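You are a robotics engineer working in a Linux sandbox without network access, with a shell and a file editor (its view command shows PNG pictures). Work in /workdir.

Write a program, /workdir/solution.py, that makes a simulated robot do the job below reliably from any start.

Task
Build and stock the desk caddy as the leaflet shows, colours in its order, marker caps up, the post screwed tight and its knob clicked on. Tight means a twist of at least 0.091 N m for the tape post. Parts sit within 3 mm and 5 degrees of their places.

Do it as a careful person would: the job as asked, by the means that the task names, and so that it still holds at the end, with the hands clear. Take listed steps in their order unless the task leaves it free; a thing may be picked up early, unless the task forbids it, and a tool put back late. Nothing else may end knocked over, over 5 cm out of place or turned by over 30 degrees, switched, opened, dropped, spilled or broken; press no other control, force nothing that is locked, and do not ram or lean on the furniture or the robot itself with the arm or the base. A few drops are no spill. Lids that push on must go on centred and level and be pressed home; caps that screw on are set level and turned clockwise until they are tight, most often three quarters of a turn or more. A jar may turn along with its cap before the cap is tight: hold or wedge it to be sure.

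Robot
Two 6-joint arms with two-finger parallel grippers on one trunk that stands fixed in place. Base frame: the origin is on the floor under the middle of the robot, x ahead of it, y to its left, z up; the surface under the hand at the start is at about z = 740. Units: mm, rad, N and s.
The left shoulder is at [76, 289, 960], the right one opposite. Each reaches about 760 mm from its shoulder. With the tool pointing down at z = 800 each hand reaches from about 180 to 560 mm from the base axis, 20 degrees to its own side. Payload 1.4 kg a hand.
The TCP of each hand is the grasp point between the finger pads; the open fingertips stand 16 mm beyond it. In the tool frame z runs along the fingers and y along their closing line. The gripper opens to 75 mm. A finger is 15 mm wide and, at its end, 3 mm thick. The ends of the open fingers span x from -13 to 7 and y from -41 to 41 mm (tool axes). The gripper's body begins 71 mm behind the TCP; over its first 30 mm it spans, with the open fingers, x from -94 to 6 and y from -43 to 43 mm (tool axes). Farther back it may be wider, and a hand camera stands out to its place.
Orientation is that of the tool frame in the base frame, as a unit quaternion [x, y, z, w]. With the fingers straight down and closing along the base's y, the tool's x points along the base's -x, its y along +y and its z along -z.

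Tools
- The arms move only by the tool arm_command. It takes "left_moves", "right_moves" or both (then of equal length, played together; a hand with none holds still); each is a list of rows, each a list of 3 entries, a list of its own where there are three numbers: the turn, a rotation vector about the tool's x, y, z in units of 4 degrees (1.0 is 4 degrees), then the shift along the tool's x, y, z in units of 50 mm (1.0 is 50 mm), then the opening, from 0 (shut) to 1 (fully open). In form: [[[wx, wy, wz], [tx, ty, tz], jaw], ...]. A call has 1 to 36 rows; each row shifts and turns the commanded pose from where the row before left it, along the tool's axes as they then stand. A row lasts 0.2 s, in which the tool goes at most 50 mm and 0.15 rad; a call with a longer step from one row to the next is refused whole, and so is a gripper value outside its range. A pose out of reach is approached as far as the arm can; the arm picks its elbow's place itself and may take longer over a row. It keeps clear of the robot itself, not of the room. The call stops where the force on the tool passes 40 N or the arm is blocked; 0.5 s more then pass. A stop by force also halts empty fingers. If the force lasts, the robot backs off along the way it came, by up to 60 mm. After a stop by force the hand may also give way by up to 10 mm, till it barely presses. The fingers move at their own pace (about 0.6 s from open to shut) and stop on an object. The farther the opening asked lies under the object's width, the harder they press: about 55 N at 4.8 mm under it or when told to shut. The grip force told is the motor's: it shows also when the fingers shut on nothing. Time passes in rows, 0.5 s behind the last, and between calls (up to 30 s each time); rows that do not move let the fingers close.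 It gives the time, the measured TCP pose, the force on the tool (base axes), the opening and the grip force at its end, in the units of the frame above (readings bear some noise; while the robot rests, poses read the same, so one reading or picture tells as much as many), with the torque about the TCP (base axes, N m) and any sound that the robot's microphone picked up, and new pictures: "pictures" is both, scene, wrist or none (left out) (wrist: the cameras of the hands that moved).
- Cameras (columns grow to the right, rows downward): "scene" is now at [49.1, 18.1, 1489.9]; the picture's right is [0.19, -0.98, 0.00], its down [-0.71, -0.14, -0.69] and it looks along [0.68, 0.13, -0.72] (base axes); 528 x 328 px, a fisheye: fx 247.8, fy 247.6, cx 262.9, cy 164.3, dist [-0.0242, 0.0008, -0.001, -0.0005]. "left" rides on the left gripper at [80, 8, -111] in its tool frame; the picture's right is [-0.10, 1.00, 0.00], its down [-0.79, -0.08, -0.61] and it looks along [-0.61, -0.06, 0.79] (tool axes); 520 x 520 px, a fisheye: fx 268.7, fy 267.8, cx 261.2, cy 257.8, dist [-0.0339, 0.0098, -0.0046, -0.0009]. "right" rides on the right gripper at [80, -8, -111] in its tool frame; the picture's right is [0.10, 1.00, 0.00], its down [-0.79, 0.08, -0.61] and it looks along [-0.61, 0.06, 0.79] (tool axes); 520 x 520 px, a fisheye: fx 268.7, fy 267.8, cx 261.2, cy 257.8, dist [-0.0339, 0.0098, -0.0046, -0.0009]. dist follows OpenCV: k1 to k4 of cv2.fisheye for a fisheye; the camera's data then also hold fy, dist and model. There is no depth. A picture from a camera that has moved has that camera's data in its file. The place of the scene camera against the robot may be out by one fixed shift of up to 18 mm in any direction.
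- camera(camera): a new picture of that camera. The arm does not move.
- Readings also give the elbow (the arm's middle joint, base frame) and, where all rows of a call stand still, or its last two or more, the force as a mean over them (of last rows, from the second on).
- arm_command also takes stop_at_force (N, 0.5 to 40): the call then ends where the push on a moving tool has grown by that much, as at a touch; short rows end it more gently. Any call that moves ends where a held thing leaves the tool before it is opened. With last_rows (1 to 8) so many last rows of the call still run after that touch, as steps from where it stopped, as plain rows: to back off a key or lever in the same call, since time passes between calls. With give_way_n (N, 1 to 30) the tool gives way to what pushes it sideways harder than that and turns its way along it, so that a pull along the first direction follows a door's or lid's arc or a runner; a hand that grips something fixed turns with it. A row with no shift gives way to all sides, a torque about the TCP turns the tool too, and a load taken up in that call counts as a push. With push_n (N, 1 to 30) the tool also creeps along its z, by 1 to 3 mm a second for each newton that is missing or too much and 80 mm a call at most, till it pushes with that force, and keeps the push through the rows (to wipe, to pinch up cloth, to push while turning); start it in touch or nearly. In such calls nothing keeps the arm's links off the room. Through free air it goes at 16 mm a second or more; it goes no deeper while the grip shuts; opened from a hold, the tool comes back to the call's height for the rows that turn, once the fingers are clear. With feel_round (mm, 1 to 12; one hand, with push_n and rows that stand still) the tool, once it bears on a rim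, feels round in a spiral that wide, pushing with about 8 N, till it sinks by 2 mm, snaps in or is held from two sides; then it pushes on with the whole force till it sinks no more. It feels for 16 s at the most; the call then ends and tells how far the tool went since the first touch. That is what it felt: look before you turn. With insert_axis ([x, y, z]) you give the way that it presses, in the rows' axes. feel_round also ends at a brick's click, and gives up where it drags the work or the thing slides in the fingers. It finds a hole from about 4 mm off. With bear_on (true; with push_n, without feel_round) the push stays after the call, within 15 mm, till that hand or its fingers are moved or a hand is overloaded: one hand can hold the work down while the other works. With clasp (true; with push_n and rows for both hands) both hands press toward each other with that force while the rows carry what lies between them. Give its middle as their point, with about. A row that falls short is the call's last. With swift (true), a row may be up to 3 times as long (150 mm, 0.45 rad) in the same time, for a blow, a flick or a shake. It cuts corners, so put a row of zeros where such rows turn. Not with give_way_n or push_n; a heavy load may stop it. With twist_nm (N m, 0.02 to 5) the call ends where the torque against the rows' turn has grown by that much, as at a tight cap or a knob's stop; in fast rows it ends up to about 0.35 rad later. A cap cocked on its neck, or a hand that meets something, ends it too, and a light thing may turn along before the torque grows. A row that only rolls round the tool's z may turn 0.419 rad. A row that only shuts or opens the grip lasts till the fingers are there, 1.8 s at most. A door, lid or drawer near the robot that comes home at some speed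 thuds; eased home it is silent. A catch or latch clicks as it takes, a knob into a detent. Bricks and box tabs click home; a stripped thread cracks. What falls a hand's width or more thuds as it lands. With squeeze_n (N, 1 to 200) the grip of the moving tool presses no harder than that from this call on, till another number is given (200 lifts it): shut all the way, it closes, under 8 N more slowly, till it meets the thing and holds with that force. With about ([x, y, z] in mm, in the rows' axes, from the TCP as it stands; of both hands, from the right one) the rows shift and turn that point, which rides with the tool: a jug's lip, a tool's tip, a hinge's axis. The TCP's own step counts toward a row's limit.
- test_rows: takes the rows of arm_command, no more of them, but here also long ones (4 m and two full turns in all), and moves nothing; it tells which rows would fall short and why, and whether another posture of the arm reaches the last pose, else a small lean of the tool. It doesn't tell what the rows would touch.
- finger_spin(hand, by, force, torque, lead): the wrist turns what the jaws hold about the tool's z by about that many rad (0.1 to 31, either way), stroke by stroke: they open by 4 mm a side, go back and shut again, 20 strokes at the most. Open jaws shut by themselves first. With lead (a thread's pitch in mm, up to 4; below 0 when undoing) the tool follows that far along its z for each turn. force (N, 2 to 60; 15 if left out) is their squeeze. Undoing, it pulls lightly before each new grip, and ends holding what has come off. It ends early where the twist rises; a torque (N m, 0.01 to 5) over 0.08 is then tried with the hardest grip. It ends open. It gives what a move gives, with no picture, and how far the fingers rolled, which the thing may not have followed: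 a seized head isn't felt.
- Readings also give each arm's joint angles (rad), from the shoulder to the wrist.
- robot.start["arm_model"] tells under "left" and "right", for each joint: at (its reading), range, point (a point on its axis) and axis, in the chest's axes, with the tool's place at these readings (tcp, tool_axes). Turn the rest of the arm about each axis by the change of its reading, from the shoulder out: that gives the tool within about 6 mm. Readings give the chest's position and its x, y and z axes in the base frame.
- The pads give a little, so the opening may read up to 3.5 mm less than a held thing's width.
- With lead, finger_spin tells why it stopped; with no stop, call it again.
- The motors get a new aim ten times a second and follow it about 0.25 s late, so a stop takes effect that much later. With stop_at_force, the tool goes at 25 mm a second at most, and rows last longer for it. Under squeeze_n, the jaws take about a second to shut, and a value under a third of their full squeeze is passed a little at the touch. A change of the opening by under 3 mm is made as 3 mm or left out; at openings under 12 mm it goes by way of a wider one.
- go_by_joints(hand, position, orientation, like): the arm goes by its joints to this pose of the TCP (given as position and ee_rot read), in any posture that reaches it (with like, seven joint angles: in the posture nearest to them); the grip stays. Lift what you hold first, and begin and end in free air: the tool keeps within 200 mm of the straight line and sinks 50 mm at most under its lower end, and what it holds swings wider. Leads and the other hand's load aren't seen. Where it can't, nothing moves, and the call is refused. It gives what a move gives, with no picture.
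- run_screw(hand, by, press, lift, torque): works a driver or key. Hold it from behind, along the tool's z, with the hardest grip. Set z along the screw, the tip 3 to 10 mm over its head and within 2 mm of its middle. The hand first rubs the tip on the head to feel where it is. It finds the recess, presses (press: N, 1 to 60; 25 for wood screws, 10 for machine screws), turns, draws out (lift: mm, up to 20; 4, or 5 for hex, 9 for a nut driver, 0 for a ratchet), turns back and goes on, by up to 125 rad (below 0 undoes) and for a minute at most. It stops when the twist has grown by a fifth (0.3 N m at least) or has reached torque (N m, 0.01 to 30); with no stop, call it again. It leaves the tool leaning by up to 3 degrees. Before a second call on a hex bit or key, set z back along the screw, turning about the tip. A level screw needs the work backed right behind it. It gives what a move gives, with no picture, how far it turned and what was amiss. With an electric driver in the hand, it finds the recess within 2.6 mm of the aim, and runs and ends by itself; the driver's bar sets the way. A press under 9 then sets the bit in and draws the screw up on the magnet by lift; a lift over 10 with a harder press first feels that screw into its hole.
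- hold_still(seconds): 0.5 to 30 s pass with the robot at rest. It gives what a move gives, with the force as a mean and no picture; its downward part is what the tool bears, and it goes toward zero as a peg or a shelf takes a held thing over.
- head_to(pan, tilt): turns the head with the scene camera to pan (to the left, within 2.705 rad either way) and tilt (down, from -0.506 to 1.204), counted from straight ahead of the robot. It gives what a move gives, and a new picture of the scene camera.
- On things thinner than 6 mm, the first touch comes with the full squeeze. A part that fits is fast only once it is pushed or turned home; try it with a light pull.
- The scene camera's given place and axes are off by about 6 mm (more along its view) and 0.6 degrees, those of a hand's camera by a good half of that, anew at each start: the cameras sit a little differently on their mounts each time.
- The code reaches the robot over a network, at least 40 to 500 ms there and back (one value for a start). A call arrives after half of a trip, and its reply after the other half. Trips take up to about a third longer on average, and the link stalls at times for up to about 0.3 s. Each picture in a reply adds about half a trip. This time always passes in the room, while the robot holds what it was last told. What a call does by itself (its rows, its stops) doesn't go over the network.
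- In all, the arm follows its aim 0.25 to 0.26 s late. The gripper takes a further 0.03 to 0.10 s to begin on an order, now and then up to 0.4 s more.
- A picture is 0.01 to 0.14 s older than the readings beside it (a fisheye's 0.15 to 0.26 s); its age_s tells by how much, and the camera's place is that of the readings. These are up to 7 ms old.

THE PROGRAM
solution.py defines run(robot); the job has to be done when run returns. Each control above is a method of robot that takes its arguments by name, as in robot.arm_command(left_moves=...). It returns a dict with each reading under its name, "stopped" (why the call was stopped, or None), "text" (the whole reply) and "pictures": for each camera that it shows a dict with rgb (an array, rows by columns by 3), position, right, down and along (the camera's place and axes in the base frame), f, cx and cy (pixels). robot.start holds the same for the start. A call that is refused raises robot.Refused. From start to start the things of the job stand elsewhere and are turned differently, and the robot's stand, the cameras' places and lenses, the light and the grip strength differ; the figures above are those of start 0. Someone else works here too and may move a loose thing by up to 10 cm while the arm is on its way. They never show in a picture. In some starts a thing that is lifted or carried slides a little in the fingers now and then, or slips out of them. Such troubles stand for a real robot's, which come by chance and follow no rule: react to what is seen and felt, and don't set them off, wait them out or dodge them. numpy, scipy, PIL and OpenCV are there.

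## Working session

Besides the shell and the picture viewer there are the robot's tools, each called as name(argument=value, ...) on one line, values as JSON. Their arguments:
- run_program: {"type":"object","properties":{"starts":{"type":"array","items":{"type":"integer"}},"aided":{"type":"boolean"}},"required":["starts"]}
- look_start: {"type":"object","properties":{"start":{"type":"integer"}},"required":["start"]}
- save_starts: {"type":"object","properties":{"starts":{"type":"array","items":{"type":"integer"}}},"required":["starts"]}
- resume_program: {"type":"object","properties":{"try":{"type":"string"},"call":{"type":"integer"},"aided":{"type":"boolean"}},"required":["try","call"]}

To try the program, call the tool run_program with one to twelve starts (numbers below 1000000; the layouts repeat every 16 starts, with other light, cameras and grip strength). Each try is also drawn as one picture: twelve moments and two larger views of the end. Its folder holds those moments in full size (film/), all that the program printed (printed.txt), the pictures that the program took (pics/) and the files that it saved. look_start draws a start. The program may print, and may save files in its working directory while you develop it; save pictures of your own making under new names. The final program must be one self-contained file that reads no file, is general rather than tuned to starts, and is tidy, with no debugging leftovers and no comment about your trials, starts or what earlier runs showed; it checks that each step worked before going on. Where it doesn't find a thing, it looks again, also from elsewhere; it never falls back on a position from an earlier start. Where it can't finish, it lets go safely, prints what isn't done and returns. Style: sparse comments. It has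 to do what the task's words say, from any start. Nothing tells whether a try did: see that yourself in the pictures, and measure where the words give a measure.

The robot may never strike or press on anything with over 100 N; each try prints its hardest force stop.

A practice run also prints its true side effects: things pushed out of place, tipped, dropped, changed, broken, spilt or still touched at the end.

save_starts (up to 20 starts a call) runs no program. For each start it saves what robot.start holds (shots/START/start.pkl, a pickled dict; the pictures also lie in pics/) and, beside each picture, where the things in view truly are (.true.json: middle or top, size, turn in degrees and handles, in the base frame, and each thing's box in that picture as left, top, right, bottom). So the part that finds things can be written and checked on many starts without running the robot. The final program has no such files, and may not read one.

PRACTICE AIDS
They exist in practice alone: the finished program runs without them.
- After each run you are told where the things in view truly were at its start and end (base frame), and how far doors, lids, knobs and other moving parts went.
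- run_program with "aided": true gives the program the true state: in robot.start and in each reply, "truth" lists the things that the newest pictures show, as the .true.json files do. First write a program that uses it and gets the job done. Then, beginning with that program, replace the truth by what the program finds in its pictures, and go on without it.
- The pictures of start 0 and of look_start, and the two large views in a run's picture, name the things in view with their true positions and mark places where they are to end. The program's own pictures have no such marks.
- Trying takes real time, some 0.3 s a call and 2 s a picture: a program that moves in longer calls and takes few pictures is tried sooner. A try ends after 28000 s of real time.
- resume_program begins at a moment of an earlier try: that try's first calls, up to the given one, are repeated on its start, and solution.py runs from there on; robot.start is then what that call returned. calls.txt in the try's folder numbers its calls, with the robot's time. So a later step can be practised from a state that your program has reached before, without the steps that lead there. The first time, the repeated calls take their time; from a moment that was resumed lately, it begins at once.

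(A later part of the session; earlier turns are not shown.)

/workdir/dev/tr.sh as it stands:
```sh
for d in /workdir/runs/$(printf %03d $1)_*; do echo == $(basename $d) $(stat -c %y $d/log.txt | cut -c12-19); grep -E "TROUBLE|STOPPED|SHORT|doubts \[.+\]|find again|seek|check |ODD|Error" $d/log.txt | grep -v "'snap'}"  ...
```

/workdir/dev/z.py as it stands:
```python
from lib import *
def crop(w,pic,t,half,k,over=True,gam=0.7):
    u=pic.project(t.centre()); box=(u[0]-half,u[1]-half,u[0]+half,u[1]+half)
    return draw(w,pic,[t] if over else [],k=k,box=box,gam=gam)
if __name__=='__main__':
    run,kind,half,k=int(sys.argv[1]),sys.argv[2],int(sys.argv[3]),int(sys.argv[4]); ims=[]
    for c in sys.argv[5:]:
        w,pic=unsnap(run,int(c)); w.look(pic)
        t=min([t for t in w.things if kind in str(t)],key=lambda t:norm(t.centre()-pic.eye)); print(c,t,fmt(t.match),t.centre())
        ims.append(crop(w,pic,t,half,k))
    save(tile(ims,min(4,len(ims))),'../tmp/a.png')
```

run_program(starts=[34,36,39,43,40,38,46,47])

```text
start 34: the program ran to its end; ended at 1314 s after 580 calls; force stops 0; side effects: none; picture: runs/037_start34/film.png
truly, at the start (base frame, mm): caddy base middle [425.0, -135.0, 753.0], turned -87.0 degrees; long caddy wall middle [258.0, -142.0, 772.0], turned -106.0 degrees; long caddy wall middle [299.0, -154.0, 772.0], turned -106.0 degrees; caddy cross wall middle [443.0, 231.0, 777.0], turned -2.0 degrees; caddy cross wall middle [441.0, 193.0, 777.0], turned -2.0 degrees; caddy cross wall middle [439.0, 155.0, 777.0], turned -2.0 degrees; caddy cross wall middle [438.0, 117.0, 777.0], turned -2.0 degrees; marker plate middle [264.0, 151.0, 748.0], turned 106.0 degrees; red felt marker middle [438.0, -428.0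, 805.0], turned -93.0 degrees; blue felt marker middle [443.0, -336.0, 805.0], turned -93.0 degrees; green felt marker middle [440.0, -382.0, 805.0], turned -93.0 degrees; yellow memo block middle [268.0, 318.0, 779.0], turned 156.0 degrees; pink memo block middle [536.0, 304.0, 779.0], turned 8.0 degrees; purple tape roll middle [210.0, -386.0, 747.0], turned -43.0 degrees; orange tape roll middle [281.0, -314.0, 747.0], turned 179.0 degrees; black tape roll middle [300.0, -515.0, 747.0], turned -139.0 degrees
truly, at the end (base frame, mm): caddy base middle [425.0, -135.0, 753.0], turned -87.0 degrees; long caddy wall middle [258.0, -142.0, 772.0], turned -106.0 degrees; long caddy wall middle [299.0, -154.0, 772.0], turned -106.0 degrees; caddy cross wall middle [443.0, 231.0, 777.0], turned -2.0 degrees; caddy cross wall middle [441.0, 193.0, 777.0], turned -2.0 degrees; caddy cross wall middle [439.0, 155.0, 777.0], turned -2.0 degrees; caddy cross wall middle [438.0, 117.0, 777.0], turned -2.0 degrees; marker plate middle [264.0, 151.0, 748.0], turned 106.0 degrees; red felt marker middle [438.0, -428.0, 805.0], turned -93.0 degrees; blue felt marker middle [443.0, -336.0, 805.0], turned -93.0 degrees; green felt marker middle [440.0, -382.0, 805.0], turned -93.0 degrees; yellow memo block middle [268.0, 318.0, 779.0], turned 156.0 degrees; pink memo block middle [536.0, 304.0, 779.0], turned 8.0 degrees; purple tape roll middle [210.0, -386.0, 747.0], turned -43.0 degrees; orange tape roll middle [281.0, -314.0, 747.0], turned 179.0 degrees; black tape roll middle [300.0, -515.0, 747.0], turned -139.0 degrees
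Giving up: not found: roll
Not done: everything

start 36: the program ran to its end; ended at 1209 s after 427 calls; force stops 0; side effects: none; picture: runs/037_start36/film.png
truly, at the start (base frame, mm): caddy base middle [473.0, 23.0, 753.0], turned -76.0 degrees; long caddy wall middle [305.0, 50.0, 772.0], turned -84.0 degrees; long caddy wall middle [346.0, 55.0, 772.0], turned -84.0 degrees; caddy cross wall middle [499.0, 388.0, 777.0], turned 4.0 degrees; caddy cross wall middle [502.0, 350.0, 777.0], turned 4.0 degrees; caddy cross wall middle [505.0, 312.0, 777.0], turned 4.0 degrees; caddy cross wall middle [507.0, 275.0, 777.0], turned 4.0 degrees; marker plate middle [329.0, 331.0, 748.0], turned -155.0 degrees; red felt marker middle [499.0, -262.0, 805.0], turned -97.0 degrees; blue felt marker middle [511.0, -171.0, 805.0], turned -97.0 degrees; green felt marker middle [505.0, -216.0, 805.0], turned -97.0 degrees; yellow memo block middle [600.0, 333.0, 779.0], turned 58.0 degrees; pink memo block middle [323.0, 201.0, 779.0], turned 88.0 degrees; purple tape roll middle [724.0, -217.0, 747.0], turned 99.0 degrees; orange tape roll middle [375.0, -244.0, 747.0], turned -53.0 degrees; black tape roll middle [275.0, -138.0, 747.0], turned -121.0 degrees
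truly, at the end (base frame, mm): caddy base middle [471.0, 21.0, 753.0], turned -76.0 degrees; long caddy wall middle [486.0, 64.0, 775.0], turned -75.0 degrees; long caddy wall middle [438.0, 51.0, 775.0], turned 105.0 degrees; caddy cross wall middle [482.0, 226.0, 773.0], turned 12.0 degrees; caddy cross wall middle [441.0, 136.0, 787.0], turned 15.0 degrees; caddy cross wall middle [498.0, 388.0, 777.0], turned 4.0 degrees; caddy cross wall middle [506.0, 274.0, 777.0], turned 5.0 degrees; marker plate middle [329.0, 331.0, 748.0], turned -155.0 degrees; red felt marker middle [499.0, -262.0, 805.0], turned -97.0 degrees; blue felt marker middle [511.0, -171.0, 805.0], turned -97.0 degrees; green felt marker middle [505.0, -216.0, 805.0], turned -97.0 degrees; yellow memo block middle [600.0, 333.0, 779.0], turned 58.0 degrees; pink memo block middle [323.0, 201.0, 779.0], turned 88.0 degrees; purple tape roll middle [724.0, -217.0, 747.0], turned 99.0 degrees; orange tape roll middle [375.0, -244.0, 747.0], turned -53.0 degrees; black tape roll middle [275.0, -138.0, 747.0], turned -121.0 degrees
Giving up: the cross wall does not go in
Not done: cross wall, cross wall, cross wall, plate, post, purple roll, orange roll, black roll, white roll, knob, yellow memo, pink memo, red marker, blue marker, green marker

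start 39: the program ran to its end; ended at 1851 s after 708 calls; force stops 0; side effects: none; picture: runs/037_start39/film.png
truly, at the start (base frame, mm): caddy base middle [544.0, -81.0, 753.0], turned -87.0 degrees; long caddy wall middle [367.0, 44.0, 772.0], turned -98.0 degrees; long caddy wall middle [409.0, 38.0, 772.0], turned -98.0 degrees; caddy cross wall middle [549.0, 266.0, 777.0], turned -3.0 degrees; caddy cross wall middle [547.0, 228.0, 777.0], turned -3.0 degrees; caddy cross wall middle [545.0, 190.0, 777.0], turned -3.0 degrees; caddy cross wall middle [544.0, 152.0, 777.0], turned -3.0 degrees; marker plate middle [647.0, 325.0, 748.0], turned 90.0 degrees; red felt marker middle [551.0, -367.0, 805.0], turned -78.0 degrees; blue felt marker middle [532.0, -277.0, 805.0], turned -78.0 degrees; green felt marker middle [542.0, -322.0, 805.0], turned -78.0 degrees; yellow memo block middle [455.0, 193.0, 779.0], turned 136.0 degrees; pink memo block middle [305.0, 233.0, 779.0], turned -168.0 degrees; purple tape roll middle [313.0, -372.0, 747.0], turned 59.0 degrees; orange tape roll middle [426.0, -177.0, 747.0], turned -135.0 degrees; black tape roll middle [355.0, -293.0, 747.0], turned 63.0 degrees
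truly, at the end (base frame, mm): caddy base middle [543.0, -80.0, 753.0], turned -87.0 degrees; long caddy wall middle [473.0, -52.0, 751.0], turned 93.0 degrees; long caddy wall middle [567.0, -42.0, 776.0], turned -87.0 degrees; caddy cross wall middle [546.0, -125.0, 787.0], turned -176.0 degrees; caddy cross wall middle [540.0, -20.0, 787.0], turned 3.0 degrees; caddy cross wall middle [538.0, 10.0, 787.0], turned 3.0 degrees; caddy cross wall middle [536.0, 39.0, 787.0], turned 3.0 degrees; marker plate middle [537.0, -72.0, 769.0], turned 93.0 degrees; red felt marker middle [551.0, -367.0, 805.0], turned -78.0 degrees; blue felt marker middle [532.0, -277.0, 805.0], turned -78.0 degrees; green felt marker middle [542.0, -322.0, 805.0], turned -78.0 degrees; yellow memo block middle [455.0, 193.0, 779.0], turned 136.0 degrees; pink memo block middle [305.0, 233.0, 779.0], turned -168.0 degrees; purple tape roll middle [313.0, -372.0, 747.0], turned 59.0 degrees; orange tape roll middle [426.0, -177.0, 747.0], turned -135.0 degrees; black tape roll middle [355.0, -293.0, 747.0], turned 63.0 degrees
Giving up: the plate is not where it was
Not done: plate, post, purple roll, orange roll, black roll, white roll, knob, yellow memo, pink memo, red marker, blue marker, green marker

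start 43: the program ran to its end; ended at 1239 s after 415 calls; force stops 0; side effects: none; picture: runs/037_start43/film.png
truly, at the start (base frame, mm): caddy base middle [534.0, -22.0, 753.0], turned -93.0 degrees; long caddy wall middle [359.0, 13.0, 772.0], turned -100.0 degrees; long caddy wall middle [400.0, 5.0, 772.0], turned -100.0 degrees; caddy cross wall middle [581.0, 320.0, 777.0], turned -9.0 degrees; caddy cross wall middle [575.0, 283.0, 777.0], turned -9.0 degrees; caddy cross wall middle [569.0, 245.0, 777.0], turned -9.0 degrees; caddy cross wall middle [563.0, 207.0, 777.0], turned -9.0 degrees; marker plate middle [413.0, 336.0, 748.0], turned -29.0 degrees; red felt marker middle [544.0, -382.0, 805.0], turned -88.0 degrees; blue felt marker middle [541.0, -290.0, 805.0], turned -88.0 degrees; green felt marker middle [543.0, -336.0, 805.0], turned -88.0 degrees; yellow memo block middle [361.0, 223.0, 779.0], turned 83.0 degrees; pink memo block middle [301.0, 333.0, 779.0], turned 121.0 degrees; purple tape roll middle [462.0, -374.0, 747.0], turned -65.0 degrees; orange tape roll middle [315.0, -313.0, 747.0], turned 59.0 degrees; black tape roll middle [320.0, -436.0, 747.0], turned 131.0 degrees
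truly, at the end (base frame, mm): caddy base middle [537.0, -23.0, 753.0], turned -93.0 degrees; long caddy wall middle [514.0, 15.0, 775.0], turned 87.0 degrees; long caddy wall middle [563.0, 13.0, 775.0], turned -93.0 degrees; caddy cross wall middle [543.0, 96.0, 787.0], turned -3.0 degrees; caddy cross wall middle [579.0, 320.0, 777.0], turned -9.0 degrees; caddy cross wall middle [568.0, 245.0, 777.0], turned -8.0 degrees; caddy cross wall middle [562.0, 207.0, 777.0], turned -8.0 degrees; marker plate middle [413.0, 336.0, 748.0], turned -29.0 degrees; red felt marker middle [544.0, -382.0, 805.0], turned -88.0 degrees; blue felt marker middle [541.0, -290.0, 805.0], turned -88.0 degrees; green felt marker middle [543.0, -336.0, 805.0], turned -88.0 degrees; yellow memo block middle [361.0, 223.0, 779.0], turned 83.0 degrees; pink memo block middle [301.0, 333.0, 779.0], turned 121.0 degrees; purple tape roll middle [462.0, -374.0, 747.0], turned -65.0 degrees; orange tape roll middle [315.0, -313.0, 747.0], turned 59.0 degrees; black tape roll middle [320.0, -436.0, 747.0], turned 131.0 degrees
Giving up: the cross wall does not go in
Not done: cross wall, cross wall, cross wall, plate, post, purple roll, orange roll, black roll, white roll, knob, yellow memo, pink memo, red marker, blue marker, green marker

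start 40: the program ran to its end; ended at 1507 s after 742 calls; force stops 2, the hardest at 44 N; side effects: none; picture: runs/037_start40/film.png
truly, at the start (base frame, mm): caddy base middle [421.0, -34.0, 753.0], turned -95.0 degrees; long caddy wall middle [214.0, 20.0, 772.0], turned -88.0 degrees; long caddy wall middle [256.0, 22.0, 772.0], turned -88.0 degrees; caddy cross wall middle [455.0, 337.0, 777.0], turned 0.0 degrees; caddy cross wall middle [455.0, 299.0, 777.0], turned 0.0 degrees; caddy cross wall middle [455.0, 261.0, 777.0], turned 0.0 degrees; caddy cross wall middle [455.0, 223.0, 777.0], turned 0.0 degrees; marker plate middle [334.0, 339.0, 748.0], turned -119.0 degrees; red felt marker middle [450.0, -307.0, 805.0], turned -61.0 degrees; blue felt marker middle [406.0, -226.0, 805.0], turned -61.0 degrees; green felt marker middle [428.0, -266.0, 805.0], turned -61.0 degrees; yellow memo block middle [462.0, 153.0, 779.0], turned 74.0 degrees; pink memo block middle [326.0, 234.0, 779.0], turned 129.0 degrees; purple tape roll middle [300.0, -345.0, 747.0], turned -26.0 degrees; orange tape roll middle [234.0, -218.0, 747.0], turned 55.0 degrees; black tape roll middle [420.0, -396.0, 747.0], turned -134.0 degrees
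truly, at the end (base frame, mm): caddy base middle [419.0, -34.0, 753.0], turned -96.0 degrees; long caddy wall middle [398.0, 6.0, 775.0], turned -96.0 degrees; long caddy wall middle [448.0, 1.0, 775.0], turned -95.0 degrees; caddy cross wall middle [415.0, -78.0, 787.0], turned -6.0 degrees; caddy cross wall middle [425.0, 27.0, 787.0], turned -6.0 degrees; caddy cross wall middle [428.0, 56.0, 787.0], turned -6.0 degrees; caddy cross wall middle [430.0, 85.0, 787.0], turned -6.0 degrees; marker plate middle [420.0, -25.0, 806.0], turned 84.0 degrees; red felt marker middle [450.0, -307.0, 805.0], turned -61.0 degrees; blue felt marker middle [406.0, -226.0, 805.0], turned -61.0 degrees; green felt marker middle [428.0, -266.0, 805.0], turned -61.0 degrees; yellow memo block middle [462.0, 153.0, 779.0], turned 74.0 degrees; pink memo block middle [326.0, 234.0, 779.0], turned 129.0 degrees; purple tape roll middle [410.0, -140.0, 761.0], turned -31.0 degrees; orange tape roll middle [410.0, -140.0, 776.0], turned -23.0 degrees; black tape roll middle [409.0, -140.0, 791.0], turned -32.0 degrees
Giving up: the right hand was stopped on its way
Not done: white roll, knob, yellow memo, pink memo, red marker, blue marker, green marker

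start 38: the program ran to its end; ended at 1542 s after 586 calls; force stops 0; side effects: none; picture: runs/037_start38/film.png
truly, at the start (base frame, mm): caddy base middle [485.0, 98.0, 753.0], turned -83.0 degrees; long caddy wall middle [290.0, 133.0, 772.0], turned -79.0 degrees; long caddy wall middle [331.0, 141.0, 772.0], turned -79.0 degrees; caddy cross wall middle [414.0, 409.0, 777.0], turned 27.0 degrees; caddy cross wall middle [431.0, 375.0, 777.0], turned 27.0 degrees; caddy cross wall middle [449.0, 341.0, 777.0], turned 27.0 degrees; caddy cross wall middle [466.0, 307.0, 777.0], turned 27.0 degrees; marker plate middle [291.0, 461.0, 748.0], turned -31.0 degrees; red felt marker middle [530.0, -216.0, 805.0], turned -90.0 degrees; blue felt marker middle [530.0, -124.0, 805.0], turned -90.0 degrees; green felt marker middle [530.0, -170.0, 805.0], turned -90.0 degrees; yellow memo block middle [310.0, 306.0, 779.0], turned -141.0 degrees; pink memo block middle [636.0, 432.0, 779.0], turned -93.0 degrees; purple tape roll middle [354.0, -86.0, 747.0], turned 179.0 degrees; orange tape roll middle [281.0, -94.0, 747.0], turned 48.0 degrees; black tape roll middle [656.0, -209.0, 747.0], turned -94.0 degrees
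truly, at the end (base frame, mm): caddy base middle [485.0, 98.0, 753.0], turned -83.0 degrees; long caddy wall middle [455.0, 132.0, 775.0], turned -83.0 degrees; long caddy wall middle [505.0, 138.0, 775.0], turned -83.0 degrees; caddy cross wall middle [477.0, 159.0, 787.0], turned 7.0 degrees; caddy cross wall middle [473.0, 188.0, 787.0], turned 7.0 degrees; caddy cross wall middle [457.0, 310.0, 789.0], turned 23.0 degrees; caddy cross wall middle [470.0, 216.0, 787.0], turned 7.0 degrees; marker plate middle [291.0, 461.0, 748.0], turned -31.0 degrees; red felt marker middle [530.0, -216.0, 805.0], turned -90.0 degrees; blue felt marker middle [530.0, -124.0, 805.0], turned -90.0 degrees; green felt marker middle [530.0, -170.0, 805.0], turned -90.0 degrees; yellow memo block middle [310.0, 306.0, 779.0], turned -141.0 degrees; pink memo block middle [636.0, 432.0, 779.0], turned -93.0 degrees; purple tape roll middle [354.0, -86.0, 747.0], turned 179.0 degrees; orange tape roll middle [281.0, -94.0, 747.0], turned 48.0 degrees; black tape roll middle [656.0, -209.0, 747.0], turned -94.0 degrees
Giving up: the cross wall is not where it was
Not done: cross wall, plate, post, purple roll, orange roll, black roll, white roll, knob, yellow memo, pink memo, red marker, blue marker, green marker

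start 46: the program ran to its end; ended at 1734 s after 879 calls; force stops 0; side effects: none; picture: runs/037_start46/film.png
truly, at the start (base frame, mm): caddy base middle [465.0, 97.0, 753.0], turned -101.0 degrees; long caddy wall middle [298.0, 74.0, 772.0], turned -85.0 degrees; long caddy wall middle [340.0, 77.0, 772.0], turned -85.0 degrees; caddy cross wall middle [520.0, 412.0, 777.0], turned -38.0 degrees; caddy cross wall middle [496.0, 382.0, 777.0], turned -38.0 degrees; caddy cross wall middle [473.0, 352.0, 777.0], turned -38.0 degrees; caddy cross wall middle [449.0, 322.0, 777.0], turned -38.0 degrees; marker plate middle [329.0, 405.0, 748.0], turned -171.0 degrees; red felt marker middle [496.0, -200.0, 805.0], turned -101.0 degrees; blue felt marker middle [513.0, -110.0, 805.0], turned -101.0 degrees; green felt marker middle [504.0, -155.0, 805.0], turned -101.0 degrees; yellow memo block middle [339.0, 230.0, 779.0], turned 161.0 degrees; pink memo block middle [255.0, 282.0, 779.0], turned 170.0 degrees; purple tape roll middle [345.0, -190.0, 747.0], turned 10.0 degrees; orange tape roll middle [413.0, -198.0, 747.0], turned -175.0 degrees; black tape roll middle [397.0, -118.0, 747.0], turned 152.0 degrees
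truly, at the end (base frame, mm): caddy base middle [465.0, 101.0, 753.0], turned -102.0 degrees; long caddy wall middle [448.0, 143.0, 775.0], turned -102.0 degrees; long caddy wall middle [497.0, 132.0, 775.0], turned -102.0 degrees; caddy cross wall middle [484.0, 189.0, 787.0], turned -12.0 degrees; caddy cross wall middle [490.0, 217.0, 787.0], turned -12.0 degrees; caddy cross wall middle [478.0, 161.0, 787.0], turned -12.0 degrees; caddy cross wall middle [456.0, 58.0, 787.0], turned -12.0 degrees; marker plate middle [467.0, 108.0, 806.0], turned 78.0 degrees; red felt marker middle [496.0, -200.0, 805.0], turned -101.0 degrees; blue felt marker middle [513.0, -110.0, 805.0], turned -101.0 degrees; green felt marker middle [504.0, -155.0, 805.0], turned -101.0 degrees; yellow memo block middle [339.0, 230.0, 779.0], turned 161.0 degrees; pink memo block middle [255.0, 282.0, 779.0], turned 170.0 degrees; purple tape roll middle [445.0, -9.0, 817.0], turned -44.0 degrees; orange tape roll middle [413.0, -198.0, 747.0], turned -175.0 degrees; black tape roll middle [397.0, -118.0, 747.0], turned 152.0 degrees
Giving up: the purple roll is nowhere to be seen
Not done: purple roll, orange roll, black roll, white roll, knob, yellow memo, pink memo, red marker, blue marker, green marker

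start 47: the program ran to its end; ended at 1143 s after 395 calls; force stops 0; side effects: none; picture: runs/037_start47/film.png
truly, at the start (base frame, mm): caddy base middle [424.0, 68.0, 753.0], turned -87.0 degrees; long caddy wall middle [244.0, 157.0, 772.0], turned -91.0 degrees; long caddy wall middle [286.0, 157.0, 772.0], turned -91.0 degrees; caddy cross wall middle [439.0, 368.0, 777.0], turned -9.0 degrees; caddy cross wall middle [433.0, 331.0, 777.0], turned -9.0 degrees; caddy cross wall middle [427.0, 293.0, 777.0], turned -9.0 degrees; caddy cross wall middle [421.0, 255.0, 777.0], turned -9.0 degrees; marker plate middle [307.0, 376.0, 748.0], turned 88.0 degrees; red felt marker middle [439.0, -235.0, 805.0], turned -86.0 degrees; blue felt marker middle [433.0, -143.0, 805.0], turned -86.0 degrees; green felt marker middle [436.0, -189.0, 805.0], turned -86.0 degrees; yellow memo block middle [217.0, 304.0, 779.0], turned 131.0 degrees; pink memo block middle [534.0, 297.0, 779.0], turned -103.0 degrees; purple tape roll middle [233.0, -322.0, 747.0], turned -95.0 degrees; orange tape roll middle [214.0, -194.0, 747.0], turned -89.0 degrees; black tape roll middle [361.0, -171.0, 747.0], turned 171.0 degrees
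truly, at the end (base frame, mm): caddy base middle [417.0, 69.0, 753.0], turned -84.0 degrees; long caddy wall middle [438.0, 110.0, 775.0], turned -84.0 degrees; long caddy wall middle [388.0, 105.0, 776.0], turned 96.0 degrees; caddy cross wall middle [438.0, 368.0, 777.0], turned -9.0 degrees; caddy cross wall middle [432.0, 331.0, 777.0], turned -9.0 degrees; caddy cross wall middle [420.0, 256.0, 777.0], turned -9.0 degrees; caddy cross wall middle [405.0, 188.0, 787.0], turned 6.0 degrees; marker plate middle [307.0, 376.0, 748.0], turned 88.0 degrees; red felt marker middle [439.0, -235.0, 805.0], turned -86.0 degrees; blue felt marker middle [433.0, -143.0, 805.0], turned -86.0 degrees; green felt marker middle [436.0, -189.0, 805.0], turned -86.0 degrees; yellow memo block middle [217.0, 304.0, 779.0], turned 131.0 degrees; pink memo block middle [534.0, 297.0, 779.0], turned -103.0 degrees; purple tape roll middle [233.0, -322.0, 747.0], turned -95.0 degrees; orange tape roll middle [214.0, -194.0, 747.0], turned -89.0 degrees; black tape roll middle [361.0, -171.0, 747.0], turned 171.0 degrees
Giving up: the cross wall does not go in
Not done: cross wall, cross wall, cross wall, plate, post, purple roll, orange roll, black roll, white roll, knob, yellow memo, pink memo, red marker, blue marker, green marker
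```

```bash
cd /workdir/dev; bash tr.sh 37 14 150
```

```text
== 037_start34 20:01:34
[64] TROUBLE not found: roll
== 037_start36 20:08:45
[96] TROUBLE (injected drop) cross wall (492.4 218.7 886.6)
[97] ODD {'heard': 'thud'}
[98] TROUBLE the cross wall has slipped out of the hand
[118] find again cross wall (0.2 0.0 0.0 0.2) (-0.2 0.0 -1.0 656.0 -1.0 -0.0 0.2 90.0 0.0 1.0 0.0 742.5)
[177] TROUBLE the cross wall does not go in
== 037_start38 20:15:26
[147] TROUBLE (injected drop) cross wall (466.4 310.5 871.7)
[149] TROUBLE the cross wall has slipped out of the hand
[170] find again cross wall (0.1 0.1 0.0 0.0 0.0 0.0 0.0 0.0 0.0 0.0) False
[203] find again cross wall (0.4 0.1 0.2 0.4) (0.1 -0.0 1.0 150.8 0.9 0.3 -0.1 595.2 -0.3 0.9 0.0 732.0)
[256] check cross wall <e0.14 c0.16 s0.97 n221 NO>
[268] find again cross wall (0.3 0.2 0.2 0.3) (0.9 0.0 0.4 296.4 0.4 0.5 -0.8 780.7 -0.3 0.8 0.5 731.0)
[268] TROUBLE no hand can bring the cross wall
[281] find again cross wall (0.1 0.1 0.1 0.1 0.1 0.1 0.1 0.1 0.1 0.0 0.0 0.0 0.0 0.0 0.0) False
[315] find again cross wall (0.1 0.1 0.1 0.1 0.0 0.0 0.0 0.0 0.0 0.0 0.0) False
[315] TROUBLE the cross wall is nowhere to be seen
[328] find again cross wall (0.1 0.1 0.1 0.1 0.1 0.1 0.1 0.1 0.1 0.1 0.1 0.1 0.1 0.0 0.0) False
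[361] find again cross wall (0.2 0.1 0.1 0.2) (-0.0 0.2 -1.0 641.7 -1.0 0.0 0.0 236.6 0.0 1.0 0.2 736.7)
[361] TROUBLE no hand can bring the cross wall
[376] find again cross wall (0.1 0.1 0.1 0.1 0.1 0.1 0.1 0.1 0.0 0.0) False
== 037_start39 20:16:50
[78] TROUBLE the long wall does not sit right
[93] TROUBLE the base is not where it was
[110] find again base (0.2 0.1 0.1 0.1) (0.1 1.0 0.0 545.3 -1.0 0.1 0.0 -85.3 0.0 0.0 1.0 740.0)
[125] TROUBLE the base is not where it was
[141] find again base (0.2 0.1 0.1 0.1) (0.1 1.0 0.0 545.1 -1.0 0.1 0.0 -87.2 0.0 0.0 1.0 740.0)
[144] TROUBLE the base is not where it was
[160] find again base (0.2 0.1 0.1 0.1) (0.1 1.0 0.0 545.4 -1.0 0.1 0.0 -86.1 0.0 0.0 1.0 740.0)
[163] TROUBLE the base is not where it was
[179] find again base (0.2 0.1 0.1 0.1) (0.0 1.0 0.0 544.7 -1.0 0.0 0.0 -86.7 0.0 0.0 1.0 740.0)
[205] TROUBLE the base is not where it was
[221] find again base (0.2 0.1 0.1 0.1) (0.0 1.0 0.0 545.3 -1.0 0.0 0.0 -86.1 0.0 0.0 1.0 740.0)
[226] TROUBLE the base is not where it was
[242] find again base (0.2 0.1 0.1 0.1) (0.1 1.0 0.0 544.9 -1.0 0.1 0.0 -87.7 0.0 0.0 1.0 740.0)
[252] TROUBLE the cross wall is held up
== 037_start40 20:12:18
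[53] TROUBLE the long wall does not sit right
[159] TROUBLE (injected drop) long wall (402.0 24.5 816.0)
[161] TROUBLE the long wall has slipped out of the hand
[181] find again long wall (0.3) (-0.1 1.0 -0.0 402.4 -1.0 -0.1 -0.0 25.2 -0.0 0.0 1.0 747.8)
[214] TROUBLE the cross wall does not go in
[266] TROUBLE (injected move) base (-37.3 -2.9 0.0)
[708] ODD {'stops so far': 1, 'stopped in row 8 (right hand)': 'the arm was blocked (hand on something outside); the commanded pose is now the measure
[708] STOPPED stopped in row 8 (right hand): the arm was blocked (hand on something outside); the commanded pose is now the measured one
[708] TROUBLE the right hand was stopped on its way
[710] ODD {'stops so far': 1}
[712] ODD {'stops so far': '2, the hardest at 44 N', 'stopped in row 14 (right hand)': 'the force on the tool passed its limit at 44 N (the readings a
[712] STOPPED stopped in row 14 (right hand): the force on the tool passed its limit at 44 N (the readings are from after the stop); the commanded pos
[712] TROUBLE the right hand was stopped on its way
[714] ODD {'stops so far': '2, the hardest at 44 N'}
== 037_start43 20:10:09
[122] TROUBLE (injected move) cross rack (-2.7 30.5 0.0)
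[153] TROUBLE the cross wall does not go in
[163] TROUBLE the cross wall is held up
[219] TROUBLE the cross wall does not go in
== 037_start46 20:12:53
[490] TROUBLE (injected drop) purple roll (434.2 -8.2 895.3)
[492] TROUBLE the purple roll has slipped out of the hand
[510] find again purple roll (0.1 0.1 0.1 0.1 0.0 0.0 0.0 0.0 0.0 0.0 0.0 0.0) False
[543] find again purple roll (0.1 0.1 0.1 0.1 0.1 0.1 0.1 0.0 0.0 0.0 0.0) False
[543] TROUBLE the purple roll is nowhere to be seen
[558] find again purple roll (0.1 0.1 0.1 0.1 0.1 0.1 0.1 0.0 0.0 0.0 0.0 0.0 0.0) False
[591] find again purple roll (0.1 0.1 0.1 0.1 0.1 0.1 0.1 0.1 0.0 0.0 0.0 0.0) False
[591] TROUBLE the purple roll is nowhere to be seen
[606] find again purple roll (0.1 0.1 0.1 0.0 0.0 0.0 0.0) False
[639] find again purple roll (0.1 0.1 0.1 0.1 0.1 0.0 0.0 0.0 0.0 0.0 0.0) False
[639] TROUBLE the purple roll is nowhere to be seen
[654] find again purple roll (0.1 0.1 0.1 0.1 0.1 0.1 0.1 0.1 0.0 0.0 0.0 0.0 0.0 0.0) False
[687] find again purple roll (0.1 0.1 0.1 0.1 0.1 0.1 0.1 0.1 0.1 0.1 0.0 0.0 0.0 0.0) False
[687] TROUBLE the purple roll is nowhere to be seen
== 037_start47 20:09:23
[139] TROUBLE the cross wall does not go in
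```

```bash
cd /workdir/runs/037_start47; grep -n "checkpoint" log.txt; awk '/checkpoint 2/{f=1} f' log.txt | cut -c1-170 | head -70
```

```text
12:[33] === checkpoint 0
31:[57] === checkpoint 1
50:[81] === checkpoint 2
70:[107] === checkpoint 3
[81] === checkpoint 2
[82] plan cross wall left 1.85 lean 0.00 (0.0 0.0 62.0) None 
[85]   sight cross wall <e0.92 c0.79 s0.68 n96>
[87]   sight cross wall <e0.91 c0.85 s0.68 n96>
[88]    settle (-1.6 -0.5 -0.1)
[89]    settle (0.9 1.2 0.6)
[89]   at grasp (-0.7 1.3 -0.6 -0.3 -0.1 0.0)
[90]   width 4.20 grip 56.70
[92]   held <e0.91 c0.66 s0.54 n76> width 4.20 (0.6 0.0 0.6 0.3 0.2 0.1)
[95]   sight base <e0.84 c0.61 s0.63 n465>
[95]   approach <e0.93 c0.54 s0.52 n74> (-2.3 0.3 12.4 -0.5 -0.2 -0.4) grip (-0.0 -0.1 0.5 0.5 0.7 0.3)
[97]   sight base <e0.84 c0.66 s0.63 n466>
[97]   approach <e1.00 c0.55 s0.54 n76> (-1.0 0.5 -1.9 -0.2 0.1 -0.2) grip (-0.5 -0.1 0.6 0.4 0.8 0.4)
[98]   ready (-0.7 -0.9 -2.0 -0.2 0.2 0.1)
[99]   entry 50.80 (-0.9 -1.6 40.1) (-7.4 3.1 -0.7)
[101]   entry 25.60 (0.5 0.8 18.4) (-2.3 -0.2 1.3)
[102]   down (0.2 0.4 -0.5 0.1 -0.0 0.1) force (-1.2 1.0 3.6)
[103]   seen (0.2 1.5 0.1 0.7 0.1 0.2) force (-1.1 1.3 2.9)
[107]   sight cross wall <e0.97 c0.90 s0.65 n92>
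[107]   released (0.2 0.2 0.0 0.1 0.2 0.2)
[107] === checkpoint 3
[108] plan cross wall left 1.85 lean 0.00 (0.0 0.0 62.0) None 
[111]   sight cross wall <e0.93 c0.82 s0.68 n96>
[113]   sight cross wall <e0.92 c0.84 s0.68 n96>
[114]    settle (0.7 -0.5 0.3)
[114]   at grasp (-0.7 -0.3 -0.3 -0.1 -0.2 -0.0)
[115]   width 4.20 grip 56.90
[117]   held <e0.69 c0.39 s0.52 n74> width 4.20 (-0.2 -0.0 -0.6 -0.1 0.2 0.0)
[120]   sight base <e0.82 c0.62 s0.64 n477>
[120]   approach <e0.95 c0.62 s0.52 n74> (-1.5 0.3 13.6 -0.5 -0.0 -0.6) grip (-0.6 -0.1 -0.4 0.1 0.6 0.2)
[122]   sight base <e0.84 c0.68 s0.64 n474>
[122]   approach <e0.95 c0.50 s0.52 n74> (-1.5 -0.3 -1.7 0.1 0.1 0.1) grip (-0.6 -0.1 -0.3 0.1 0.3 0.2)
[123]   ready (0.7 -0.7 -0.7 -0.1 -0.2 0.0)
[124]   entry 50.80 (0.2 0.3 44.0) (-0.4 -0.3 1.5)
[126]   entry 25.60 (0.1 0.5 24.4) (1.4 -0.2 5.4)
[127]   entry 25.60 (0.5 1.1 24.5) (-1.5 1.0 3.8)
[128]   entry 25.60 (0.3 -0.1 24.3) (-0.7 0.7 4.3)
[129]   entry 25.60 (0.8 1.3 24.2) (-2.1 0.6 3.2)
[130]   entry 25.60 (0.4 0.5 24.1) (-3.2 1.7 4.1)
[131]   entry 25.60 (0.4 0.2 23.8) (-0.2 0.7 3.7)
[132]   entry 25.60 (0.8 1.4 24.0) (-5.5 2.2 2.4)
[133]   entry 25.60 (-1.0 -0.4 24.0) (-4.3 1.9 2.6)
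[134]   entry 25.60 (0.4 1.1 23.9) (-3.6 1.1 2.3)
[135]   entry 25.60 (0.8 0.2 23.8) (-1.4 0.2 3.0)
[136]   entry 25.60 (-0.3 -0.7 24.3) (-3.5 0.9 3.5)
[137]   entry 25.60 (0.4 1.3 23.9) (-1.0 0.6 4.0)
[138]   entry 25.60 (0.0 -0.4 24.1) (-5.3 1.8 2.1)
[139]   entry 25.60 (0.8 0.8 24.2) (-0.5 0.0 2.5)
[139] TROUBLE the cross wall does not go in
[144]   sight base <e0.72 c0.61 s0.64 n476>
[144]   approach <e0.98 c0.53 s0.52 n74> (0.4 -0.0 13.1 -1.1 -0.1 -0.6) grip (-0.5 -0.1 -0.1 0.2 0.8 0.4)
[146]   sight base <e0.74 c0.69 s0.64 n474>
[146]   approach <e0.97 c0.50 s0.52 n74> (-1.3 -0.2 -3.0 -0.3 0.1 0.2) grip (-0.7 -0.1 -0.0 0.2 0.6 0.4)
[147]   ready (-1.1 -1.1 -0.5 -0.2 0.2 0.1)
[148]   entry 50.80 (0.1 0.3 43.6) (0.6 0.7 1.1)
[150]   entry 25.60 (0.1 0.7 24.0) (-1.9 0.7 4.8)
[151]   entry 25.60 (0.3 1.9 23.8) (-0.8 0.8 4.0)
[152]   entry 25.60 (-0.0 -0.0 23.6) (0.8 0.5 4.2)
[153]   entry 25.60 (0.9 1.4 23.6) (-2.5 1.3 3.5)
[154]   entry 25.60 (0.3 0.6 23.2) (0.1 -0.6 4.3)
[155]   entry 25.60 (0.0 0.1 23.6) (-0.9 1.0 4.7)
[156]   entry 25.60 (0.6 1.6 23.8) (-3.4 2.2 3.4)
[157]   entry 25.60 (-0.1 -0.3 23.3) (-1.4 1.0 3.5)
[158]   entry 25.60 (0.6 1.0 23.4) (-3.7 1.8 3.4)
[159]   entry 25.60 (0.6 2.0 23.6) (-1.6 1.7 4.1)
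[160]   entry 25.60 (-0.9 0.3 23.5) (-0.6 -0.6 4.4)
[161]   entry 25.60 (0.6 2.1 23.4) (-4.3 1.1 3.5)
[162]   entry 25.60 (-0.5 -0.5 23.4) (-5.3 2.1 2.7)
[163]   entry 25.60 (-0.1 0.3 23.7) (-1.5 0.9 4.6)
[163] TROUBLE the cross wall does not go in
```

```bash
cd /workdir/dev; cat ov.py | head -30; cat z2.py | head -30; sed -n 13,50p ../runs/037_start47/log.txt | cut -c1-150 | grep -E "level|seen|released|ready"; ls ../runs/037_start47/film; python ov.py 37 s47 122 146 
```

```text
import sys,cv2,numpy as np,glob
d=glob.glob(f'/workdir/runs/{int(sys.argv[1]):03d}_*')[0]
if len(sys.argv)>2 and sys.argv[2][0]=='s': d=glob.glob(f'/workdir/runs/{int(sys.argv[1]):03d}_start{sys.argv.pop(2)[1:]}')[0]
ims=[]
for a in sys.argv[2:]:
    full=a.endswith('f'); im=cv2.imread(f'{d}/ov/{int(a.rstrip("f")):04d}.jpg')
    im=cv2.resize(im,(640,640*im.shape[0]//im.shape[1]),interpolation=cv2.INTER_AREA) if full or im.shape[0]!=1040 else im[260:900,200:840]
    im=np.ascontiguousarray(np.pad(im,((0,640-im.shape[0]),(0,0),(0,0)))); cv2.putText(im,a,(5,20),0,0.7,(0,255,255),2); ims.append(im)
n=min(3,len(ims)) if len(ims)!=4 else 2
while len(ims)%n: ims.append(ims[0]*0)
cv2.imwrite('/workdir/tmp/a.png',np.vstack([np.hstack(ims[i:i+n]) for i in range(0,len(ims),n)]))
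from z import *
def getv(spec):
    run,start,c=spec.split(':'); return unsnap(int(run),int(c),start)
if __name__=='__main__':
    kind,half,k=sys.argv[1],int(sys.argv[2]),int(sys.argv[3]); ims=[]
    for spec in sys.argv[4:]:
        over=not spec.endswith('n'); w,pic=getv(spec.rstrip('n')); w.look(pic)
        t=min([t for t in w.things if kind in str(t)],key=lambda t:norm(t.centre()-pic.eye)); print(spec,t,fmt(t.match),t.centre())
        ims.append(crop(w,pic,t,half,k,over))
    save(tile(ims,min(3,len(ims))),'../tmp/a.png')
[50]   ready (0.1 0.1 -1.8 -0.2 0.3 -0.2)
[52]   level (-0.1 0.4 -1.8 -0.0 0.1 0.0) force (2.0 -2.2 3.7)
[53]   seen (0.6 0.4 -1.3 -0.2 -0.2 -0.1) force (3.6 -2.7 3.6)
[57]   released (0.5 0.4 -1.1 -0.5 -0.1 0.0)
[74]   ready (0.6 0.3 -2.1 -0.1 -0.3 0.1)
[76]   level (-0.4 -0.8 -0.9 -0.3 0.3 -0.1) force (4.4 -5.3 0.9)
[77]   seen (-0.6 -0.6 -1.5 -0.3 -0.1 -0.2) force (4.7 -5.2 1.7)
[81]   released (0.8 -0.3 0.4 -0.3 0.0 -0.1)
00_0s.png
01_46s.png
02_104s.png
03_153s.png
04_207s.png
05_283s.png
06_353s.png
07_496s.png
08_684s.png
09_850s.png
10_997s.png
11_1143s.png
```

View /workdir/tmp/a.png

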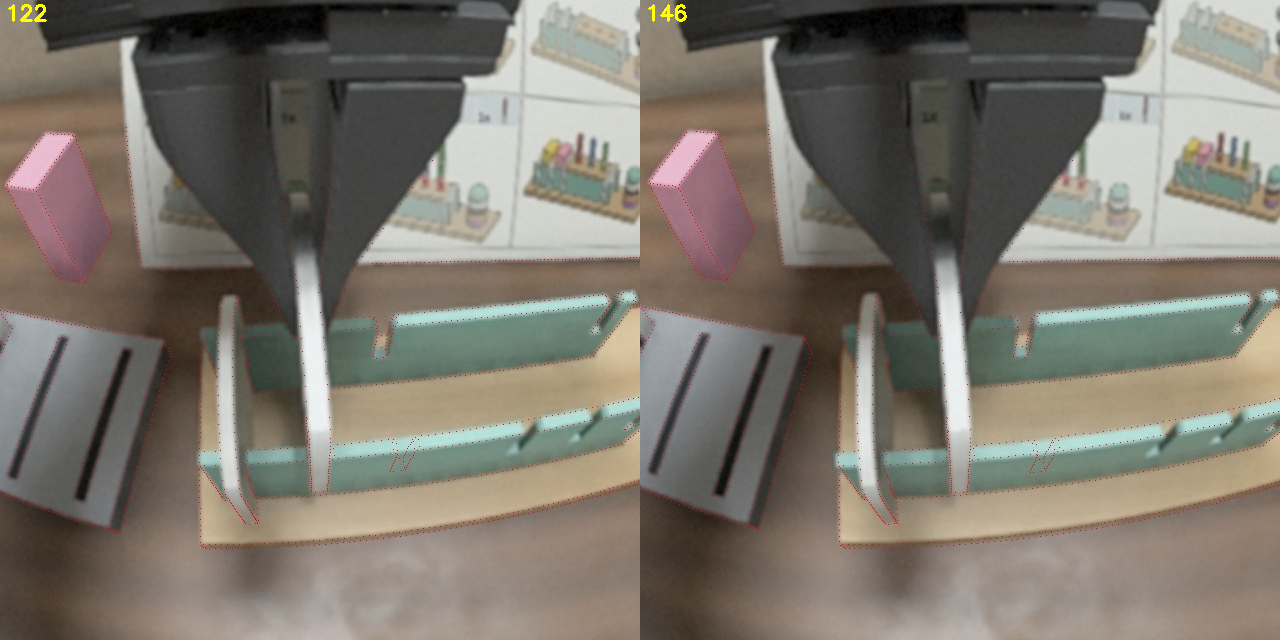

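```bash
cd /workdir/dev/src; cat g_search.py; diff <(sed -n '/def choose/,/^$/p' ../old/src_036/g_search.py) <(sed -n '/def choose/,/^$/p' g_search.py); head -13 ../../runs/037_start47/log.txt | cut -c1-200
```

```text
# ---------------------------------------------------------------- finding things

WORK_AREA, FARTHEST, CONVINCING = ((130, -640), (800, 640)), 730.0, 0.15
ON_TABLE, ASLANT = loose(8, 0.15, 0.1, 5), loose(5, 2, 2, 3)


class Search:
    """Finds things and tells them apart in a set of pictures of an unchanged room."""

    def __init__(self, world, pictures):
        self.world, self.pictures, self.rng = world, pictures, world.rng
        for picture in pictures:
            outlines = world.outlines(picture, world.present())
            if outlines:
                root = adjoint(frame(picture.eye)) * loose(4, 4, 0.5, 0.5)
                picture.aim(inverse(motion(climb([(picture, outlines)], root @ root.T, self.rng)[0])) @ picture.pose)

    @staticmethod
    def unclaimed(picture, blockers, height):
        """The pixels that are not covered by known things that reach over a height."""
        mask = np.zeros(picture.rgb.shape[:2], np.uint8)
        for _, solid, pose, _ in blockers:
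            P = apply(pose, solid.points)
            if P[:, 2].max() > height and ((P - picture.eye) @ picture.pose[:3, 2]).min() > 0:
                cv2.fillConvexPoly(mask, cv2.convexHull(picture.project(P).round().astype(np.int32)), 1)
        return cv2.dilate(mask, np.ones((3, 3))) == 0

    def guesses(self, thing, picture, rest, turns, area):
        """The most promising poses of a resting thing with all that it carries, by its colours and upper edges."""
        floor = apply(rest, thing.shape.points)[:, 2].min()
        free = self.unclaimed(picture, self.world.blockers(picture, thing.family()), floor + 3)
        parts = [(body, rest @ inverse(thing.pose()) @ body.pose()) for body in thing.family()]
        spots = [(body.colour, apply(T, s[:, 0]), s[:, 1] @ T[:3, :3].T) for body, T in parts
                 for s in [self.rng.permutation(body.shape.spots)[:24 // len(parts) + 3]]]
        edges = self.rng.permutation(np.concatenate([apply(T, body.shape.upper_edges(T[2, :3])) for body, T in parts]))[:48]
        hue = colour_chances(tuple(c for body, _ in parts for c in np.atleast_1d(body.colour).tolist()))[picture.palette] * free
        places = grid(*(np.arange(a, b, thing.shape.step) for a, b in zip(*area)), [0])
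        places = places[np.minimum(*(norm(places - shoulder(side) * (1, 1, 0)) for side in (1, -1))) < FARTHEST]
        uv = picture.project(places + apply(rest, thing.shape.centre)[2] * Z)
        places = places[picture.covers(uv) & (cv2.dilate(cv2.blur(hue, (5, 5)), np.ones((21, 21)))[picture.index(uv)] > 0.15)]
        scores = np.zeros((len(turns), len(places)))
        for score, R in zip(scores, spin(2, turns)):
            seen, total = 0, 0
            for colour, points, normals in spots:
                P = places[:, None] + points @ R.T
                facing = ((picture.eye - P) * (normals @ R.T)).sum(-1) > 0.25 * norm(picture.eye - P)
                uv = picture.project(P)
                use = facing & picture.covers(uv) & free[picture.index(uv)]
                score += (picture.likeness(colour, uv) * use).sum(1)
                seen, total = seen + use.sum(1), total + facing.sum(1)
            score /= 0.7 * seen + 0.3 * total + 1
            score[score < 0.2] = 0
            uv, on = (picture.project(places[score > 0, None] + edges[:, i] @ R.T) for i in (0, 1))
            use = picture.covers(uv) & free[picture.index(uv)]
            ridge = (picture.ridge_at(uv, (on - uv)[..., ::-1] * (-1, 1)) * use).sum(1) / (0.6 * use.sum(1) + 0.4 * len(edges))
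            score[score > 0] = (score[score > 0] + 0.3) * (ridge + 0.04)
        enough = max(0.05, 0.3 * scores.max(initial=0))
        for _ in range(8):
            if scores.max(initial=0) > enough:
                i, j = np.unravel_index(scores.argmax(), scores.shape)
                scores[np.ix_(np.abs(wrap(turns - turns[i])) < 0.4, norm(places - places[j]) < 20)] = 0
                yield flat(*places[j], turns[i]) @ rest

    def merit(self, thing, pose, pictures, spreads):
        """How well a thing explains pictures near a pose, the share of it that shows, and the best pose there."""
        family, before, value, share = thing.family(), (thing.parent, thing.local), 0.0, 0.0
        thing.parent, thing.local = None, pose
        for spread in spreads:
            views = [(picture, outlines) for picture in pictures for outlines in [self.world.outlines(picture, family)] if outlines]
            if views:
                root = adjoint(frame(thing.centre())) * spread
                move, edges, colour = climb(views, root @ root.T, self.rng)
                centre = thing.centre() + move[:3] + np.cross(move[3:], thing.centre())
                thing.local = turned(shifted(thing.local, centre - thing.centre()), move[3:], centre)
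                value, share = edges * (0.4 + 0.6 * colour), min(1.0, max(o.share for o in views[0][1]) / 0.8)
        pose, (thing.parent, thing.local) = thing.local, before
        return value, share, pose

    def support(self, thing, pose):
        """How well all pictures bear out a pose."""
        values, shares, _ = zip(*(self.merit(thing, pose, [picture], [loose(1.5, 0.5, 0, 1.5)]) for picture in self.pictures))
        values = np.multiply(values, [self.standing_out(thing, pose, picture) for picture in self.pictures])
        nearness = [min(1, 400 / norm(picture.eye - pose[:3, 3])) for picture in self.pictures]
        return np.average(values, weights=np.multiply(shares, nearness) ** 2 + 1e-9) * np.sqrt(max(shares))

    @staticmethod
    def standing_out(thing, pose, picture):
        """Less than 1 where a thing's own colour goes on all round it."""
        uv = picture.project(apply(pose, thing.shape.points))
        ways = spokes(24)[:, :2]
        around = uv[np.argmax(ways @ uv.T, 1)] + 7 * ways
        return 1 - 0.8 * picture.likeness(thing.colour, around).mean() ** 2

    def overlaps(self, thing, pose):
        P = apply(pose, thing.shape.centre + 0.7 * (thing.shape.skin - thing.shape.centre))
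        return any(solid.distance(apply(inverse(other.pose()), P)).min() < -1 for other in self.world.present()
                   if other not in thing.family() for solid in other.shape.solids)

    def candidates(self, thing, rests, area, count):
        """The likeliest poses of a resting thing within an area, which is given by two corners."""
        found, poses = [], []
        for picture, (rest, turns) in product(self.pictures, rests):
            for guess in self.guesses(thing, picture, rest, turns, area):
                spread = loose(thing.shape.step, 0, 0, 7 * (len(turns) > 1))
                value, share, pose = self.merit(thing, guess, [picture], [spread, 0.4 * spread])
                found.append((value * np.sqrt(share), pose))
        for value, pose in sorted(found, key=lambda f: -f[0]):
            same = any(norm(apply(T, thing.shape.points) - apply(pose, thing.shape.points)).max() < 6 for T in poses)
            if value > 0.6 * CONVINCING and len(poses) < count and not same and not self.overlaps(thing, pose):
                poses.append(pose)
        return poses

    def assign(self, things, rated):
        """Gives things the best of some rated poses, each with its spread."""
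        self.last = []  #D
        for value, pose, spread in sorted(rated, key=lambda r: -r[0]):
            missing = [body for body in things if not body.known]
            if missing and not self.overlaps(missing[0], pose): self.last.append(value)  #D
            if missing and value > CONVINCING and not self.overlaps(missing[0], pose):
                missing[0].put(None, pose, spread)

    def find(self, things):
        """Looks for things of one kind that rest on the table in their usual way."""
        for thing in things:
            thing.known = thing is things[0]
        poses = self.candidates(things[0], USUAL_RESTS[things[0].kind], WORK_AREA, 4 + 3 * len(things))
        rated = [(self.support(things[0], pose), pose, ON_TABLE) for pose in poses]
        things[0].known = False
        self.assign(things, rated)

    def find_fallen(self, thing, area, poses):
        """Looks for a thing that has one of some poses or rests in any way: on the table, on something flat, or aslant."""
        thing.known, rests = True, USUAL_RESTS.get(thing.kind, []) + OTHER_RESTS.get(thing.kind, [])
        rated = [(self.support(thing, pose), pose, ASLANT) for pose in poses if not self.overlaps(thing, pose)]
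        for height in (0, BASE_TOP + 1)[:1 + (thing.kind in SYMMETRIES and thing.kind != "base")]:
            for pose in self.candidates(thing, [(shifted(rest, height * Z), turns) for rest, turns in rests], area, 5):
                if not height:
                    pose = self.merit(thing, pose, self.pictures, [loose(3, 0, 0, 2)])[2]
                    rated.append((self.support(thing, pose), pose, ON_TABLE))
                pose = self.merit(thing, pose, self.pictures, np.outer((1, 0.7, 0.4, 0.15), loose(6, 6, 7, 4)))[2]
                rated.append((0.85 * self.support(thing, pose), pose, ASLANT))
        thing.known = False
        self.assign([thing], rated)
        if thing.known and not any(thing.local is pose for pose in poses):
            self.choose(thing, [thing.local @ turned(np.eye(4), np.pi * axis, thing.shape.centre) for axis in (0 * X, X, Y, Z)])

    def choose(self, thing, locals_):
        """Gives a thing that one of several poses on its parent which the pictures bear out best."""
        parent = np.eye(4) if thing.parent is None else thing.parent.pose()
        values = [self.support(thing, parent @ local) for local in locals_]
        values[0] *= 1.02
        self.last = values  #D
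        thing.local = locals_[int(np.argmax(values))]

    def name_colours(self, things, colours):
        """Shares out colours among things of one kind."""
        votes = np.full((len(things), len(colours)), 0.5)
        for picture in self.pictures:
            for o in self.world.outlines(picture, things):
                votes[things.index(o.body)] += [picture.likeness(colour, o.spot_uv).sum() for colour in colours]
        self.last = votes  #D
        odds = np.log(votes / votes.sum(1, keepdims=True))
        for thing, i in zip(things, max(permutations(range(len(colours)), len(things)), key=lambda p: odds[range(len(p)), p].sum())):
            thing.colour = colours[i]

    def read_order(self, leaflet, panels, colours):
        """The order in which the leaflet shows some colours, and how clear that is."""
        looks = np.array([(*COLOURS[colour][1], 0.4 * np.mean(COLOURS[colour][2])) for colour in colours])
        orders = np.array(list(permutations(range(len(colours)))))
        shifts, votes = grid(range(-4, 5), range(-4, 5), [0]), np.zeros(len(orders))
        for picture, places in product(self.pictures, panels):
            P = apply(leaflet.pose() @ LEAFLET_PLANE, np.c_[places, np.zeros(len(places))] + shifts[:, None])
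            rim = P[[0, -1]].reshape(-1, 3)
            sharp = norm(np.diff(picture.project(P[0]), axis=0)).min() > 5
            if sharp and self.world.visible(picture, rim, np.zeros(len(rim)), self.world.blockers(picture, [leaflet])).all():
                r, g, b = np.moveaxis(np.log(picture.colour_at(picture.project(P)) + 8), -1, 0)
                found = np.stack([r - g, b - g, 0.4 * g], -1)
                scores = np.einsum("spk,opk->so", found - found.mean(1, keepdims=True), (looks - looks.mean(0))[orders])
                on_ink = np.argsort(np.minimum(r, np.minimum(g, b)).mean(1) - norm(found[..., :2] - found[..., :2].mean(1, keepdims=True)).mean(1))[:12]
                votes += scores[on_ink].mean(0)
        second, first = np.argsort(votes)[-2:]
        return [colours[i] for i in orders[first]], votes[first] - votes[second]
4a5
>         values[0] *= 1.02
[5] find leaflet (69.5)
[5] find base (50.7)
[5] find long rack (33.1)
[5] find cross rack (26.7)
[5] find marker rack (30.3)
[5] find plate (46.7)
[33] find memo (54.3 40.0)
[33] find knob (62.2)
[33] find post (36.5)
[33] find roll (59.5 55.8 47.5 24.3)
[33] leaflet {'roll': (['purple', 'orange', 'black', 'white'], np.float64(0.668525855541229)), 'memo': (['yellow', 'pink'], np.float64(6.162225034236909)), 'marker': (['red', 'blue', 'green'], np.floa
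[33] === checkpoint 0
[34] plan long wall left 1.80 lean 0.00 (3.0 0.0 50.8) None 
```

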